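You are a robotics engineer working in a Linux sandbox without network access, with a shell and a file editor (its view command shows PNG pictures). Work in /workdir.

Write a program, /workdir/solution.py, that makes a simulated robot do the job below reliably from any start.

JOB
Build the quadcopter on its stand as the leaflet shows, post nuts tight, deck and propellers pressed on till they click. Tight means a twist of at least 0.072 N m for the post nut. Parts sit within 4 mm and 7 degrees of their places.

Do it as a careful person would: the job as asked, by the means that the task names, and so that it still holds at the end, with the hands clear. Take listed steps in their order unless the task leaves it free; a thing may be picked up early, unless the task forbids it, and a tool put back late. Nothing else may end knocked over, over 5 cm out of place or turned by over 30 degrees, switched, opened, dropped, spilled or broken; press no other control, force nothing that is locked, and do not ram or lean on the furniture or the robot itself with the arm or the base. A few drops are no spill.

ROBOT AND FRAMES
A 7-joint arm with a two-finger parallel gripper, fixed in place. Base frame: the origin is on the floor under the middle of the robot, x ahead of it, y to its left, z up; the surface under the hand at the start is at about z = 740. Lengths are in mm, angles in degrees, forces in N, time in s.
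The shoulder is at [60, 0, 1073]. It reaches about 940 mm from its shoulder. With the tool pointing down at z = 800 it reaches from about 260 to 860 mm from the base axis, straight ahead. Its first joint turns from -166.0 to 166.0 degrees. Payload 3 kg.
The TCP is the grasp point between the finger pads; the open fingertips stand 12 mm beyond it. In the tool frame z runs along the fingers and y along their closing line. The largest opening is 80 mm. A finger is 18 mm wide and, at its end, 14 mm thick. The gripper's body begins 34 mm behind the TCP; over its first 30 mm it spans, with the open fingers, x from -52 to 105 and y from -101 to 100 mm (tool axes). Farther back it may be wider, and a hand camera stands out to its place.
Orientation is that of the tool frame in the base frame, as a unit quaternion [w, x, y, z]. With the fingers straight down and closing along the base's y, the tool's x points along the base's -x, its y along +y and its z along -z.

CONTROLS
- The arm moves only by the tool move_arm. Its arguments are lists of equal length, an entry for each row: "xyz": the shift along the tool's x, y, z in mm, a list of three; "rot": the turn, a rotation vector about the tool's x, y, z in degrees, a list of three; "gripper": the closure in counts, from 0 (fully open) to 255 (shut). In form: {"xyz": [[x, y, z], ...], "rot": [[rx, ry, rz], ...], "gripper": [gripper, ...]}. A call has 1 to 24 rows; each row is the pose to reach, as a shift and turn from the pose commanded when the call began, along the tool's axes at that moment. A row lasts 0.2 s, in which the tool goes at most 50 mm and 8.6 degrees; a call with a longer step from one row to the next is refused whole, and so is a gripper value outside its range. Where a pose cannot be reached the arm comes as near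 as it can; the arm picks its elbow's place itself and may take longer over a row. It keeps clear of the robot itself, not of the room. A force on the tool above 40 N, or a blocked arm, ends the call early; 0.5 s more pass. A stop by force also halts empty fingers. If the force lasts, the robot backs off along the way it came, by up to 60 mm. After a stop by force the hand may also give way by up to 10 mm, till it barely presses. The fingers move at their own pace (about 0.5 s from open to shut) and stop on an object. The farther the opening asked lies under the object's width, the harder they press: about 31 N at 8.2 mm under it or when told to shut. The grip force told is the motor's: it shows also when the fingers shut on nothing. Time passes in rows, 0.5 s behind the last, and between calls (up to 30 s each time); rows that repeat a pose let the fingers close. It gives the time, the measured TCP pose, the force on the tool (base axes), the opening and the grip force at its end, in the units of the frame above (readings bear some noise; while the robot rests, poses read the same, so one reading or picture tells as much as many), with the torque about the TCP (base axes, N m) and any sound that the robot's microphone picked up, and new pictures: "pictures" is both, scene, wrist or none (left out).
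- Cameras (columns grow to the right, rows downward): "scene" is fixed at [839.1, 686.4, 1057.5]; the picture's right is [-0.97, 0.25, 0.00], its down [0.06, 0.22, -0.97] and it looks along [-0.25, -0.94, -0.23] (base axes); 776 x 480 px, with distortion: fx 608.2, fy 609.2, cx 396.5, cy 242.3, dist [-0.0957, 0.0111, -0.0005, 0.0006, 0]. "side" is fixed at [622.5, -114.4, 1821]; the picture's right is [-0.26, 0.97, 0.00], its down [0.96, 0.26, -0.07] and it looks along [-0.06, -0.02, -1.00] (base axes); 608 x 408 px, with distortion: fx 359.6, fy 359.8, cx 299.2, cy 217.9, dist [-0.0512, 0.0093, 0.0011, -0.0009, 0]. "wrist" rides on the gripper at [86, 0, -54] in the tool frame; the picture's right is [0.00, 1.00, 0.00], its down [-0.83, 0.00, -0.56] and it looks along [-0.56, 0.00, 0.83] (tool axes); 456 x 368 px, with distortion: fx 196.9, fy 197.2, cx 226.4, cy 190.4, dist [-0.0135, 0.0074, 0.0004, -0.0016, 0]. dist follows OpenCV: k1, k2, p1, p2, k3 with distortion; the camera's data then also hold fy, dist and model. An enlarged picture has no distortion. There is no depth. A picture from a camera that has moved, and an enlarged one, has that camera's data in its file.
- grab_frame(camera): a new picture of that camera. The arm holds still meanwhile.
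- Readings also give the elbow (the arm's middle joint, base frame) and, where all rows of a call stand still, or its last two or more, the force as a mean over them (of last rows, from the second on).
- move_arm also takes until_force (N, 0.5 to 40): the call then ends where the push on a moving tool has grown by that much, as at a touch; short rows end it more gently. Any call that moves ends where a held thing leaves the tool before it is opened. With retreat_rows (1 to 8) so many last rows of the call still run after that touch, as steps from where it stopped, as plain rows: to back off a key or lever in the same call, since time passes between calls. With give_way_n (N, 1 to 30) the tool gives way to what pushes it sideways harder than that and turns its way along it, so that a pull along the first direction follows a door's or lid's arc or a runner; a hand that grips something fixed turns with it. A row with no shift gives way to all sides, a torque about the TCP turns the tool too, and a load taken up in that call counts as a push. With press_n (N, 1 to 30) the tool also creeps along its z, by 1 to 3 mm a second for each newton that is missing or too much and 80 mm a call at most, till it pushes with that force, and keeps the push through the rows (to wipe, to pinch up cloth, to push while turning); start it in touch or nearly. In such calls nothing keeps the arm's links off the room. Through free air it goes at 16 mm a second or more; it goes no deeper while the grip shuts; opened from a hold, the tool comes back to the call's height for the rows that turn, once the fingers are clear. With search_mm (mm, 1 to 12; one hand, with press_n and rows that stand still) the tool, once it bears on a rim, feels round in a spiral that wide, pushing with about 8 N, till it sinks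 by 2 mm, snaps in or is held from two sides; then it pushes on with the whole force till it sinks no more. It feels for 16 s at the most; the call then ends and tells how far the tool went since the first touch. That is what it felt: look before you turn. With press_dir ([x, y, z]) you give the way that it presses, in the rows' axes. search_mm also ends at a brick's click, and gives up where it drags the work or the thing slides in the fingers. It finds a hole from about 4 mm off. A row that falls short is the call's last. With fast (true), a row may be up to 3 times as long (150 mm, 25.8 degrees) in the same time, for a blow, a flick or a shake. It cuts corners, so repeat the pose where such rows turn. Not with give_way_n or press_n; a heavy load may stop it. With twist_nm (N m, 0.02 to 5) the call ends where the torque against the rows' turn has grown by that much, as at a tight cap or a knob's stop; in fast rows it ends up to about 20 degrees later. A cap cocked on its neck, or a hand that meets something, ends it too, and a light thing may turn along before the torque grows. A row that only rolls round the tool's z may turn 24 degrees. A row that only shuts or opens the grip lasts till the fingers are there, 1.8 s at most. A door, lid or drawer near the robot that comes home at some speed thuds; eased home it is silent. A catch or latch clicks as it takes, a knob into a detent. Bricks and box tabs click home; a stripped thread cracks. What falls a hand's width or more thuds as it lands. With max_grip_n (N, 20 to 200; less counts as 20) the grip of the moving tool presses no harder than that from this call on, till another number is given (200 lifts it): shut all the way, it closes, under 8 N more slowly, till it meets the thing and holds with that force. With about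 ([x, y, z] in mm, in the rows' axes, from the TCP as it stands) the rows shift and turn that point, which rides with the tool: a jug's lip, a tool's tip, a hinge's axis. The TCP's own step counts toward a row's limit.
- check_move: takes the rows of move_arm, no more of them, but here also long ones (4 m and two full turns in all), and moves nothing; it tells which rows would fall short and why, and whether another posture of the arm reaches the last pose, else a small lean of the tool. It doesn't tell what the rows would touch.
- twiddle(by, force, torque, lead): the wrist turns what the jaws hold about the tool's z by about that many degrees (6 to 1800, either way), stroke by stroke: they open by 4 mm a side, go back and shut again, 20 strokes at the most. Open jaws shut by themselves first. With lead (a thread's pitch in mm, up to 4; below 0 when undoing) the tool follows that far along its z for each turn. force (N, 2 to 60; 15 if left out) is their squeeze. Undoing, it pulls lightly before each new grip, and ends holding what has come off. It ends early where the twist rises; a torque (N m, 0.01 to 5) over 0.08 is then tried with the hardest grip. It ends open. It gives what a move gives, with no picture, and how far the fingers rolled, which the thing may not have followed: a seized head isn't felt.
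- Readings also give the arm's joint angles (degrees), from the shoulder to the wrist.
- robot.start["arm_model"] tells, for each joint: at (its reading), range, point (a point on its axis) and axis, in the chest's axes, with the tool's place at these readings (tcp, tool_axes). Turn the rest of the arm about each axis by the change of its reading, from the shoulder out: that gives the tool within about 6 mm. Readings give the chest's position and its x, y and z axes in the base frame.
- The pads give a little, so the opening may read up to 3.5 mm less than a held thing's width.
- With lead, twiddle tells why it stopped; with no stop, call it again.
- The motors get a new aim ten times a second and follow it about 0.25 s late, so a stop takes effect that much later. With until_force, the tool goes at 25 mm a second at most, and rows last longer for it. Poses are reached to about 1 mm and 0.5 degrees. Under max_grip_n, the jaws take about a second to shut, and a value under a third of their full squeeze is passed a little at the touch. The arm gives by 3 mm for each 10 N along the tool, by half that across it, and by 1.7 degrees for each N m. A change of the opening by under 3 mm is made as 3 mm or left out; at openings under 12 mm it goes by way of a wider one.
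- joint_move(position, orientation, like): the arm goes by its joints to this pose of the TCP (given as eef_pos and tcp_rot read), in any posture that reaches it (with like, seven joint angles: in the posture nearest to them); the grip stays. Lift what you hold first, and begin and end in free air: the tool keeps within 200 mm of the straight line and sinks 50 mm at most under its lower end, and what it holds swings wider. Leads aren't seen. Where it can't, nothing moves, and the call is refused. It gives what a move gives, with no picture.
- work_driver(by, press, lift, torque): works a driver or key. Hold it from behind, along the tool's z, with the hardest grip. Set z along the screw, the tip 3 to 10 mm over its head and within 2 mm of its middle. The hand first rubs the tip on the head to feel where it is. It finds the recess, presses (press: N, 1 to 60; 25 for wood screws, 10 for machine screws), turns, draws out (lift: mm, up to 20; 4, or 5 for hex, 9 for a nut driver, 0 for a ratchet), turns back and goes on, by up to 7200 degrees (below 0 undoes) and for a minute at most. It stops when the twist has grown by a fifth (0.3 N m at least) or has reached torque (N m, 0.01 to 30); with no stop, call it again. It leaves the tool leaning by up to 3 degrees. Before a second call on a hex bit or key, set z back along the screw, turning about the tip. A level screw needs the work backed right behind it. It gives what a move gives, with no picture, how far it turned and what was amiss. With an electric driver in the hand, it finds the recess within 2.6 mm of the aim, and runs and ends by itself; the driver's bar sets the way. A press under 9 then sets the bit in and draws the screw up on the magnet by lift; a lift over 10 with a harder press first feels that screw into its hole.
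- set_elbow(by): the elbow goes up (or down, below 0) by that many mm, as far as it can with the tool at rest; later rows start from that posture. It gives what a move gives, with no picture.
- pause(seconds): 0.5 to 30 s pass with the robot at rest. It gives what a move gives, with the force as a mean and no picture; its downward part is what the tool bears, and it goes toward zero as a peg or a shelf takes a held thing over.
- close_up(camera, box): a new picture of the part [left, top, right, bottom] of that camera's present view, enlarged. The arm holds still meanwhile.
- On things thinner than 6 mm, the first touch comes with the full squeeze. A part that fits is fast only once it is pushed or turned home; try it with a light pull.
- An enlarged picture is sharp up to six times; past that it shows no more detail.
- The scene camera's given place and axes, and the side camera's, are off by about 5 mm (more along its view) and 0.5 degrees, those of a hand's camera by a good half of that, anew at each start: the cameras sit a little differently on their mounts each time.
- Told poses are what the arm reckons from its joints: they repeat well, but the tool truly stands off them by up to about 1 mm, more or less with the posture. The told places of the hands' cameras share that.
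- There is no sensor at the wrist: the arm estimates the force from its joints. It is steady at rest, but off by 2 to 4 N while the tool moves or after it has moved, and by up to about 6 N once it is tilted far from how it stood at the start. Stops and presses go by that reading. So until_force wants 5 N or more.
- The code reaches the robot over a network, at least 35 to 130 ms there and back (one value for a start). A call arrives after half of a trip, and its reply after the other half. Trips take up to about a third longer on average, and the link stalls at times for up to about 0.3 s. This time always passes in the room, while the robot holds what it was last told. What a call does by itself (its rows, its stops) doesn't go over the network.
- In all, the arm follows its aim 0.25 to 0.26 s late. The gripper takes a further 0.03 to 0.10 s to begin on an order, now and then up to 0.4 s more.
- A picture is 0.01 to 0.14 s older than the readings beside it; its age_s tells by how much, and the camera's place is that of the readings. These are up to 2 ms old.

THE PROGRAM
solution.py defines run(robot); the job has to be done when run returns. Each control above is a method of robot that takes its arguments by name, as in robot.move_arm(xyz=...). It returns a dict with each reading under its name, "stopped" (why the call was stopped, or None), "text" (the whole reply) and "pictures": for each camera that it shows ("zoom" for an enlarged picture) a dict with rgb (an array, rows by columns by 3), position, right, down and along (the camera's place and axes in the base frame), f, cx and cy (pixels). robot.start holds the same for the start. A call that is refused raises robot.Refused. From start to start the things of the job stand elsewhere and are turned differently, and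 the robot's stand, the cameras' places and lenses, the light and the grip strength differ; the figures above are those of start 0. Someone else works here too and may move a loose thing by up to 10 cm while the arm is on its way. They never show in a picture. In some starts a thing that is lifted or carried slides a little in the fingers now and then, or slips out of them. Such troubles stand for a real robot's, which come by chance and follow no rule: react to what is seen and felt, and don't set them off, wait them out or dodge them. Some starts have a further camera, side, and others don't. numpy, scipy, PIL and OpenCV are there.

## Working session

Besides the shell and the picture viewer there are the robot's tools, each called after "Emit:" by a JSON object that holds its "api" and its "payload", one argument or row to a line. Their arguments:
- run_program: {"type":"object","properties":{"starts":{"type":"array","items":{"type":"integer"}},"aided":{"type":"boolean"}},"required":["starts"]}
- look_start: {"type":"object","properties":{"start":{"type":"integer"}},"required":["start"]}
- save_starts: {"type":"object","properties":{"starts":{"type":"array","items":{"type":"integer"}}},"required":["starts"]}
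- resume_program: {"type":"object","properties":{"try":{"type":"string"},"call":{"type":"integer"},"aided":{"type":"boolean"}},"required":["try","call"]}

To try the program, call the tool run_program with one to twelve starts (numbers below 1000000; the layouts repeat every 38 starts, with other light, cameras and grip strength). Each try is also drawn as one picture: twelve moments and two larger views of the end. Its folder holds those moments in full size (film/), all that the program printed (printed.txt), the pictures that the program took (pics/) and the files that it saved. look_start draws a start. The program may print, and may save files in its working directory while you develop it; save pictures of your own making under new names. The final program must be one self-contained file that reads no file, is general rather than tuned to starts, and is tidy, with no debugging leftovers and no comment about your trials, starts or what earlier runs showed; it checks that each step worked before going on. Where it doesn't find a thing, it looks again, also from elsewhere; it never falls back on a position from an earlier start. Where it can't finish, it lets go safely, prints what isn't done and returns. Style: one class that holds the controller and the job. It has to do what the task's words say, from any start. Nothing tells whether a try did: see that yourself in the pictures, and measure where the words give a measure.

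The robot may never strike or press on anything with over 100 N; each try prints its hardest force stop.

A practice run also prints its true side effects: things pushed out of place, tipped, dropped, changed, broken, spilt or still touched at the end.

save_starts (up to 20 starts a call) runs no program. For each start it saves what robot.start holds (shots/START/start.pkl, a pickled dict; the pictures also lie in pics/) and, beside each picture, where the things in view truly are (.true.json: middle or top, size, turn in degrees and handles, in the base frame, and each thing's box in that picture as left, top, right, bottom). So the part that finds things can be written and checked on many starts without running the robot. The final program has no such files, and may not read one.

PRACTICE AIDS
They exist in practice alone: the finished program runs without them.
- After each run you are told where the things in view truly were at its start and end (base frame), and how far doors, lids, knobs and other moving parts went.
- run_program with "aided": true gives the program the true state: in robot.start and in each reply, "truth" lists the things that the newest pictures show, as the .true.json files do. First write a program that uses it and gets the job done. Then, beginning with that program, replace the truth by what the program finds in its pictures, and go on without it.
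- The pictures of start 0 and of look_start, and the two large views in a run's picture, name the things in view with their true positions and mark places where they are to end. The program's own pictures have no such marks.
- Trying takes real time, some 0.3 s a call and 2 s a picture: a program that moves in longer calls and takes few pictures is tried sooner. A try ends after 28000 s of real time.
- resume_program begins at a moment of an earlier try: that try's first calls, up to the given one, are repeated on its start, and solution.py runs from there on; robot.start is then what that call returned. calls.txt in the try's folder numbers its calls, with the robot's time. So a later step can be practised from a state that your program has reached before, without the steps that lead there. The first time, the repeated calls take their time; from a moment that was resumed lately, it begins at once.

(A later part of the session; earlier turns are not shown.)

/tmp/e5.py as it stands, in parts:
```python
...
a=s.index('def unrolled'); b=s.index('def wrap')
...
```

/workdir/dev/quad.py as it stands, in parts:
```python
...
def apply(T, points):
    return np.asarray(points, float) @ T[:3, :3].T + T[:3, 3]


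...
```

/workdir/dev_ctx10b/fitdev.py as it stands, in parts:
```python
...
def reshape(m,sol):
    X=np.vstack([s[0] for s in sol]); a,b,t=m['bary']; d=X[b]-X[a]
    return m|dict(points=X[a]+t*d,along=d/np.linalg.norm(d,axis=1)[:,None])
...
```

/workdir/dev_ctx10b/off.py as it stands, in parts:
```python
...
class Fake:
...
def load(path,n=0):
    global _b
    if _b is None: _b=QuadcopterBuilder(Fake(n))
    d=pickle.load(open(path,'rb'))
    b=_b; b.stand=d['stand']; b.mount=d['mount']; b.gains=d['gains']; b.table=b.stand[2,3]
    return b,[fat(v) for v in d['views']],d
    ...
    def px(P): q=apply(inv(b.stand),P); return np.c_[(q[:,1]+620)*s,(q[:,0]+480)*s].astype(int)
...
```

```bash
cd /workdir; for f in runs/02[46]_start*/log.txt; do grep -H -B2 -A1 "passed its limit" $f | cut -c1-230 | sed 's/runs\///; s/log.txt//; s/stopped in row/row/; s/the force on the tool passed its limit//; s/(the readings are from after the s[t]*//' ; done | head -60
```

```text
024_start26/-[915 t1689] DRAG white propeller [169.76 280.11  -0.34] yaw -94.8 tilt 0.0 tool [163.8  280.63  28.85] yaw 175.2 tilt 30.0
024_start26/-[919 t1709]   descend left 1.32 err [ 0.92 -0.03 -1.   -0.01 -0.06 -0.05] F [-0.7  0.  -0.6]
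024_start26/:[920 t1713]    STOP: row 20:  at 40 N  F [-1.3  1.  -0.4] w 0.0 at [169.01 337.94  25.14] yaw 180.0 tilt 0.0
024_start26/-[923 t1717]   dragged to [174.79 339.9   -0.38] yaw -94.8 tilt 0.0
--
024_start26/-[944 t1761] DRAG white propeller [183.98 343.87  -0.91] yaw -97.0 tilt 0.0 tool [178.47 341.54  28.29] yaw -157.0 tilt 30.0
024_start26/-[948 t1778]   descend left 1.44 err [-0.02  0.07 -1.68  0.03  0.06 -0.01] F [-1.1  0.2 -0.3]
024_start26/:[949 t1780]    STOP: row 9:  at 40 N  F [-1.   0.6 -1.3] w 0.0 at [173.01 352.74  26.13] yaw 180.0 tilt 0.0
024_start26/-[952 t1784]   dragged to [160.5  399.09  -0.92] yaw -97.0 tilt 0.0
--
024_start26/-[962 t1796] DRAG white propeller [183.46 351.9   -0.62] yaw -98.0 tilt 0.0 tool [177.91 349.66  28.57] yaw -158.0 tilt 30.0
024_start26/-[965 t1811]   descend left 1.36 err [ 0.25  0.15 -1.42  0.12 -0.   -0.23] F [-0.2  0.1  0. ]
024_start26/:[966 t1813]    STOP: row 8:  at 40 N  F [-0.6  0.4  0. ] w 0.0 at [175.21 353.44  25.53] yaw 180.0 tilt 0.0
024_start26/-[969 t1818]   dragged to [160.94 407.51  -0.64] yaw -98.0 tilt 0.0
--
024_start26/-[1013 t1905] DRAG white propeller [185.63 355.78  -0.16] yaw -101.3 tilt 0.0 tool [179.66 355.41  29.03] yaw -176.3 tilt 30.0
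024_start26/-[1016 t1922]   descend left 0.69 err [-0.13  0.13 -0.88 -0.18  0.15  0.07] F [-1.2  0.3 -0.5]
024_start26/:[1017 t1924]    STOP: row 7:  at 40 N  F [-0.5  0.6 -2.3] w 0.0 at [179.31 360.84  25.62] yaw 180.0 tilt 0.0
024_start26/-[1020 t1928]   dragged to [179.86 445.59  -0.21] yaw -101.3 tilt 0.0
--
024_start26/-[1030 t1940] DRAG white propeller [188.79 360.39  -0.34] yaw -101.0 tilt 0.0 tool [183.14 358.45  28.85] yaw -161.0 tilt 30.0
024_start26/-[1034 t1956]   descend left 0.37 err [-0.63 -0.1  -0.79  0.28 -0.22  0.07] F [-1.   1.8  5.3]
024_start26/:[1035 t1960]    STOP: row 18:  at 40 N  F [-0.5  0.7 -0.1] w 0.0 at [166.52 405.64  26.5 ] yaw 180.0 tilt 0.0
024_start26/-[1038 t1965]   dragged to [169.22 417.11  -0.36] yaw -101.0 tilt 0.0
--
024_start26/-[1047 t1975] DRAG white propeller [176.4  401.05  -0.19] yaw -105.5 tilt 0.0 tool [170.61 399.56  29.01] yaw -165.5 tilt 30.0
024_start26/-[1050 t1991]   descend left 1.1 err [ 0.53  0.12 -0.96  0.07 -0.08 -0.09] F [-1.4  0.5  1. ]
024_start26/:[1051 t1995]    STOP: row 18:  at 40 N  F [-0.9  0.8  0.7] w 0.0 at [158.52 444.54  15.39] yaw 180.0 tilt 0.0
024_start26/-[1054 t2000]   dragged to [161.36 459.13  -0.22] yaw -105.5 tilt 0.0
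024_start30/-[197 t280] locate plate [ 64.64 215.59  -0.58] yaw 23.2 tilt 0.1 moved 4.5 fits 3 shown 0.93 o008
024_start30/-[197 t280] grasp plate grip [ 0.  -0.  12.2] yaw 180 lean 0 w 55.8 o 65.8
024_start30/:[206 t291]    STOP: row 8:  at 40 N  F [1.1 1.8 2.2] w 66.1 at [ 64.39 215.85  12.78] yaw 135.1 tilt 0.1
024_start30/-[206 t291]   descend left 1.29 err [-0.27 -0.34 -1.29  0.06 -0.09  0.13] F [1.1 1.8 2.2]
024_start49/-[123 t149]   base plate [-0.17 -0.1   0.26  0.01  0.03  0.01] shown 0.82 o014
024_start49/-[126 t152]   base plate [ 0.19 -0.23 -0.03  0.    0.02  0.01] shown 0.79 o015
024_start49/:[128 t155]    STOP: row 11:  at 40 N  F [ 0.4 -1.1  1. ] w 12.9 at [40.45 40.62 39.24] yaw 180.0 tilt 0.1
024_start49/-[128 t155]   descend left -0.26 err [ 0.49  0.13  0.26 -0.17 -0.07  0.13] F [ 0.4 -1.1  1. ]
024_start50/-[215 t302]   descend left 0.41 err [-0.3   0.42 -0.5   0.39  0.04  0.04] F [ 0.5 -1.4  3.2]
024_start50/-[215 t302]   inserted [-0.44 -0.34  4.41  0.38 -0.04  0.06]
024_start50/:[216 t303]    STOP: row 1:  at 40 N  F [-0.7 -1.2  1.4] w 17.6 at [-41.94  41.86  41.03] yaw 179.9 tilt 0.0
024_start50/-[223 t311] inspect black arm True [-0.21 -0.72  1.35 -0.61 -0.14 -1.15] shown 0.79 o030 
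024_start54/-[348 t577]   held red arm w 12.9 d [-0.05 -0.18  0.11] dp [-0.03 -0.01 -0.01] fits 1 shown 0.79 o027 
024_start54/-[349 t577]   base plate [-0.04 -0.19  0.18  0.01  0.   -0.03] shown 0.86 o028
024_start54/:[350 t581]    STOP: row 11:  at 40 N  F [-0.8 -0.4 -2.3] w 12.9 at [ 40.77 -40.93  39.21] yaw 90.0 tilt 0.1
024_start54/-[350 t581]   descend left -0.43 err [-0.07  1.03  0.43 -0.08 -0.16  0.06] F [-0.8 -0.4 -2.3]
024_start55/-[497 t784] locate lying nut [ 155.34 -185.63    0.77] yaw 36.4 tilt 0.2 moved 2.2 fits 19 shown 0.64 o070
024_start55/-[497 t784] grasp lying nut grip [ 6.12  0.   15.65] yaw -0 lean 45 w 14 o 24
024_start55/:[508 t799]    STOP: row 5:  at 40 N  F [ 0.6  0.3 -0.7] w 24.1 at [ 159.09 -181.57   15.92] yaw -180.0 tilt 0.2
024_start55/-[508 t799]   descend left -0.51 err [-0.46  0.13  0.26 -0.16  0.27 -0.21] F [ 0.6  0.3 -0.7]
024_start57/-[449 t711] locate lying nut [  92.31 -191.43   -0.57] yaw -37.3 tilt 0.1 moved 1.5 fits 19 shown 0.81 o065
024_start57/-[449 t711] grasp lying nut grip [ 6.12  0.   15.65] yaw -0 lean 45 w 14 o 24
024_start57/:[460 t725]    STOP: row 5:  at 40 N  F [ 1.4 -3.1  2.7] w 23.8 at [  97.12 -194.93   15.29] yaw 135.0 tilt 0.1
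024_start57/-[460 t725]   descend left 0.21 err [-0.17  0.18 -0.47 -0.    0.   -0.2 ] F [ 1.4 -3.1  2.7]
024_start58/-[1031 t1818] DRAG white propeller [-89.82 400.99  -0.75] yaw -0.2 tilt 0.1 tool [-89.87 400.99  26.55] yaw -105.2 tilt 0.1
024_start58/-[1035 t1832]   descend left 2.91 err [-0.07 -0.65 -2.91 -0.03  0.11 -0.23] F [ 2.3 -0.6  1.2]
024_start58/:[1036 t1834]    STOP: row 8:  at 40 N  F [ 1.4 -0.6  1.5] w 0.0 at [-97.02 400.11  26.85] yaw -135.0 tilt 0.1
024_start58/-[1039 t1838]   dragged to [-141.88  371.18   -0.85] yaw -0.2 tilt 0.1
026_start79/-[184 t270] grasp plate grip [ 0.  -0.  12.2] yaw 180 lean 0 w 55.8 o 65.80000000000018
026_start79/-[194 t285]   descend left 0.66 err [-0.12 -0.21 -0.66  0.01 -0.16 -0.29] F [-1.8 -0.7  3.2]
026_start79/:[195 t286]    STOP: row 1:  at 40 N  F [ 0.2 -2.3 -0.7] w 58.0 at [ -48.1  -211.6    12.49] yaw -180.0 tilt 0.1
```

```bash
cd /workdir; ls runs | sed 's/_start.*//' | uniq -c | head -8; ls runs/001_start0 runs/001_start0/pics | head -40; ls runs/002_start0/pics 2>/dev/null | head -30
```

```text
      1 002
      1 003
      1 004
      1 005
      1 006
      2 007
     12 008
      2 009
000_scene.json
000_scene.png
000_side.json
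000_side.png
000_wrist.json
000_wrist.png
001_zoom.json
001_zoom.png
002_zoom.json
002_zoom.png
003_zoom.json
003_zoom.png
004_zoom.json
004_zoom.png
005_zoom.json
005_zoom.png
006_zoom.json
006_zoom.png
007_zoom.json
007_zoom.pngls: cannot access 'runs/001_start0': No such file or directory
ls: cannot access 'runs/001_start0/pics': No such file or directory
```

```bash
cd /workdir; python3 - <<'E'
import glob,cv2,numpy as np
fs=[]
for r in ('002','003'):
    fs+=sorted(glob.glob(f'runs/{r}_start*/pics/*zoom.png'))[:16]
ims=[]
for f in fs:
    im=cv2.resize(cv2.imread(f),(228,186)); cv2.putText(im,f[5:8]+' '+f.split('/')[-1][:3],(3,18),0,0.6,(0,0,255),2); ims.append(im)
while len(ims)%6: ims.append(ims[0]*0)
cv2.imwrite('/tmp/a.png',np.vstack([np.hstack(ims[i:i+6]) for i in range(0,len(ims),6)]))
print(fs[0],len(fs))
E
```

```text
runs/002_start0/pics/001_zoom.png 13
```

View /tmp/a.png

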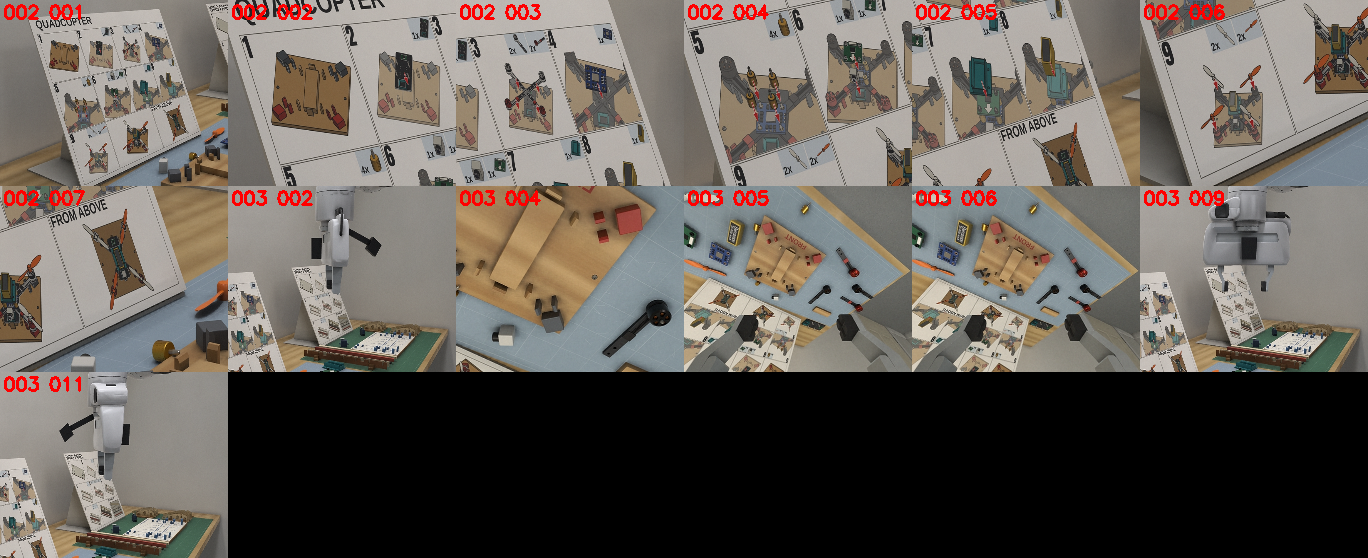

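```bash
cd /workdir; python3 - <<'E'
import cv2,numpy as np
a=[cv2.imread(f'runs/002_start0/pics/00{k}_zoom.png') for k in (5,7)]
print(a[0].shape)
cv2.imwrite('/tmp/a.png',np.hstack([cv2.resize(x,None,fx=1.5,fy=1.5,interpolation=cv2.INTER_CUBIC) for x in a]))
E
```

```text
(481, 776, 3)
```

View /tmp/a.png

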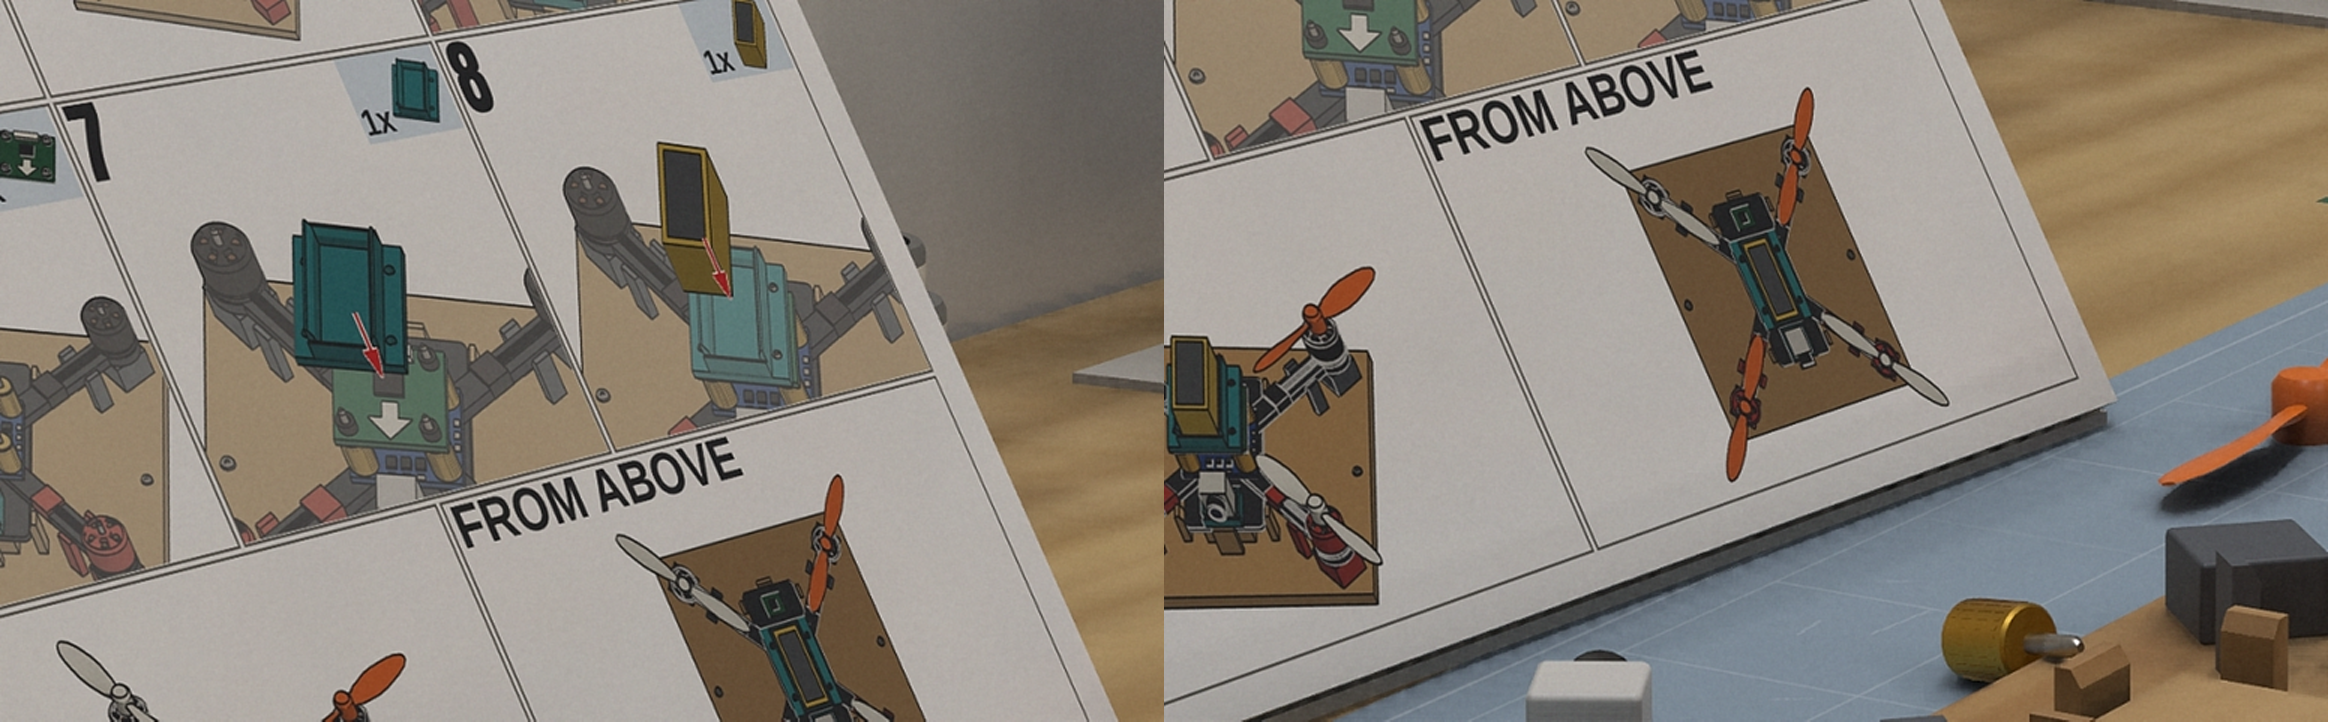

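```bash
cd /workdir; cat dev/off.py | cut -c1-200 | head -50; ls runs/028_start108/*.pkl | head; ls runs/028_start108/pics | head -30 | tr '\n' ' '; cat runs/028_start108/pics/008_zoom.json
```

```text
import sys,pickle,json,numpy as np,cv2
sys.path.insert(0,'/workdir/dev')
from quad import *
from sheet import sheet
class Fake:
    def __init__(s,n=0):
        s.start=pickle.load(open(f'/workdir/shots/{n}/start.pkl','rb'))
def fat(v):
    v=dict(v); v['smooth']=v['smooth'].astype(np.float32); v['tone']=np.log(v['smooth']+25); v['masks']={}; return v
_b=None
def load(path,n=0):
    global _b
    if _b is None: _b=QuadcopterBuilder(Fake(n))
    d=pickle.load(open(path,'rb'))
    b=_b; b.stand=d['stand']; b.mount=d['mount']; b.gains=d['gains']; b.table=b.stand[2,3]
    return b,[fat(v) for v in d['views']],d
def img(v,g=1): return np.clip(v['smooth']*g,0,255).astype(np.uint8)
def draw(b,im,v,model,T,col=(255,0,255),s=1):
    idx=b.visible(model,T,v)
    px=project(v,apply(inv(v['told']@b.mount)@T,model['points'][idx]))
    for p in px: cv2.circle(im,(int(round((p[0]+.5)*s-.5)),int(round((p[1]+.5)*s-.5))),0,col,-1)
    return im
def mosaic(b,vs,s=0.6,X=(300,-480),Y=(-620,620),z=0):
    xs=np.arange(X[0],X[1],-1/s)[::-1]; ys=np.arange(Y[0],Y[1],1/s)
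    gx,gy=np.meshgrid(xs,ys,indexing='ij')
    P=apply(b.stand,np.c_[gx.ravel(),gy.ravel(),np.full(gx.size,z)])
    out=np.zeros((gx.size,3),np.uint8); best=np.full(gx.size,1e9)
    for v in vs:
        cam=v['told']@b.mount
        px=project(v,apply(inv(cam),P)).astype(np.float32)
        ok=(px>1).all(1)&(px[:,0]<454)&(px[:,1]<371)
        d=norm(P[:,:2]-cam[:2,3],axis=1); m=ok&(d<best)
        im=cv2.remap(img(v,b.gains),px.reshape(*gx.shape,2),None,cv2.INTER_LINEAR).reshape(-1,3)
        out[m]=im[m]; best[m]=d[m]
    return out.reshape(*gx.shape,3)
import glob
K={'frame plate':'plate','red motor arm':'red arm','black motor arm':'black arm','power board':'power board','autopilot board':'autopilot','flight camera':'camera','small battery':'battery','post nut'
def truth(n):
    T={}
    for f in glob.glob(f'/workdir/shots/{n}/pics/*.true.json'):
        for t in json.load(open(f))['things']: T[tuple(t['centre'])]=t
    return [dict(t,kind=K[t['name']]) for t in T.values()]
def mid(b,kind,T):
    c=b.models[kind]['corners']; return apply(T,(c.min(0)+c.max(0))/2)
def world(b,vs,s=0.52):
    im=mosaic(b,vs,s).copy()
    def put(P,col):
        q=apply(inv(b.stand),P)
        for p,c in zip(q,col): cv2.circle(im,(int((p[1]+620)*s),int((p[0]+480)*s)),0,tuple(int(x) for x in c),-1)
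    S=b.scenery[np.argsort(b.scenery[:,2])]
runs/028_start108/held.pkl
runs/028_start108/search.pkl
runs/028_start108/state_1.pkl
runs/028_start108/state_2.pkl
runs/028_start108/state_3.pkl
runs/028_start108/state_4.pkl
runs/028_start108/state_5.pkl
runs/028_start108/state_6.pkl
runs/028_start108/state_back1294.pkl
runs/028_start108/state_back1646.pkl
000_scene.json 000_scene.png 000_side.json 000_side.png 000_wrist.json 000_wrist.png 005_zoom.json 005_zoom.png 008_zoom.json 008_zoom.png 013_zoom.json 013_zoom.png 014_zoom.json 014_zoom.png 019_zoom.json 019_zoom.png 020_zoom.json 020_zoom.png 024_zoom.json 024_zoom.png 025_zoom.json 025_zoom.png 029_zoom.json 029_zoom.png 030_zoom.json 030_zoom.png 034_zoom.json 034_zoom.png 035_zoom.json 035_zoom.png {"position": [414.7, 275.7, 1133.9], "right": [-0.8164, 0.5777, -0.0014], "down": [0.5448, 0.7708, 0.3301], "along": [0.1917, 0.2687, -0.9439], "f": 361.1, "cx": 226.7, "cy": 247.2, "age_s": 0.029}
```

```bash
cd /workdir; cat > /tmp/leaf.py <<'E'
import glob,json,pickle,re
from off import *
best={}
for d in sorted(glob.glob('/workdir/runs/0[12]*_start*')):
    n=int(d.split('start')[-1]); f=sorted(glob.glob(d+'/state_*.pkl'))
    if not f: continue
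    try: st=pickle.load(open(f[0],'rb'))
    except Exception: continue
    if not st.get('leaflet'): continue
    L=st['leaflet']['pose']
    t,y=np.meshgrid(np.linspace(0.42,0,110),np.linspace(-210,210,300),indexing='ij')
    P=apply(L,np.c_[-185*t.ravel(),y.ravel(),260*t.ravel()])
    for j in sorted(glob.glob(d+'/pics/*zoom.json'))[:22]:
        c=json.load(open(j)); R=np.array([c['right'],c['down'],c['along']])
        q=(P-c['position'])@R.T; px=q[:,:2]/np.maximum(q[:,2:],1)*c['f']+(c['cx'],c['cy'])
        ok=((px>0)&(px<(455,270))).all(1)&(q[:,2]>50)
        a=px.reshape(110,300,2); area=cv2.contourArea(a[[0,0,-1,-1],[0,-1,-1,0]].astype(np.float32))
        sc=ok.mean()**6*min(area,60000)
        if sc>best.get(n%38,(0,))[0]: best[n%38]=(sc,j,a.astype(np.float32))
ims=[]
for k in sorted(best):
    im=cv2.remap(cv2.imread(best[k][1].replace('json','png')),best[k][2],None,cv2.INTER_CUBIC); cv2.putText(im,str(k),(2,16),0,0.6,(0,0,255),2); ims.append(im)
print(len(ims),sorted(set(range(38))-set(best)))
while len(ims)%6: ims.append(ims[0]*0)
cv2.imwrite('/tmp/a.png',np.vstack([np.hstack(ims[i:i+6]) for i in range(0,len(ims),6)]))
E
dev/py /tmp/leaf.py
```

```text
38 []
```

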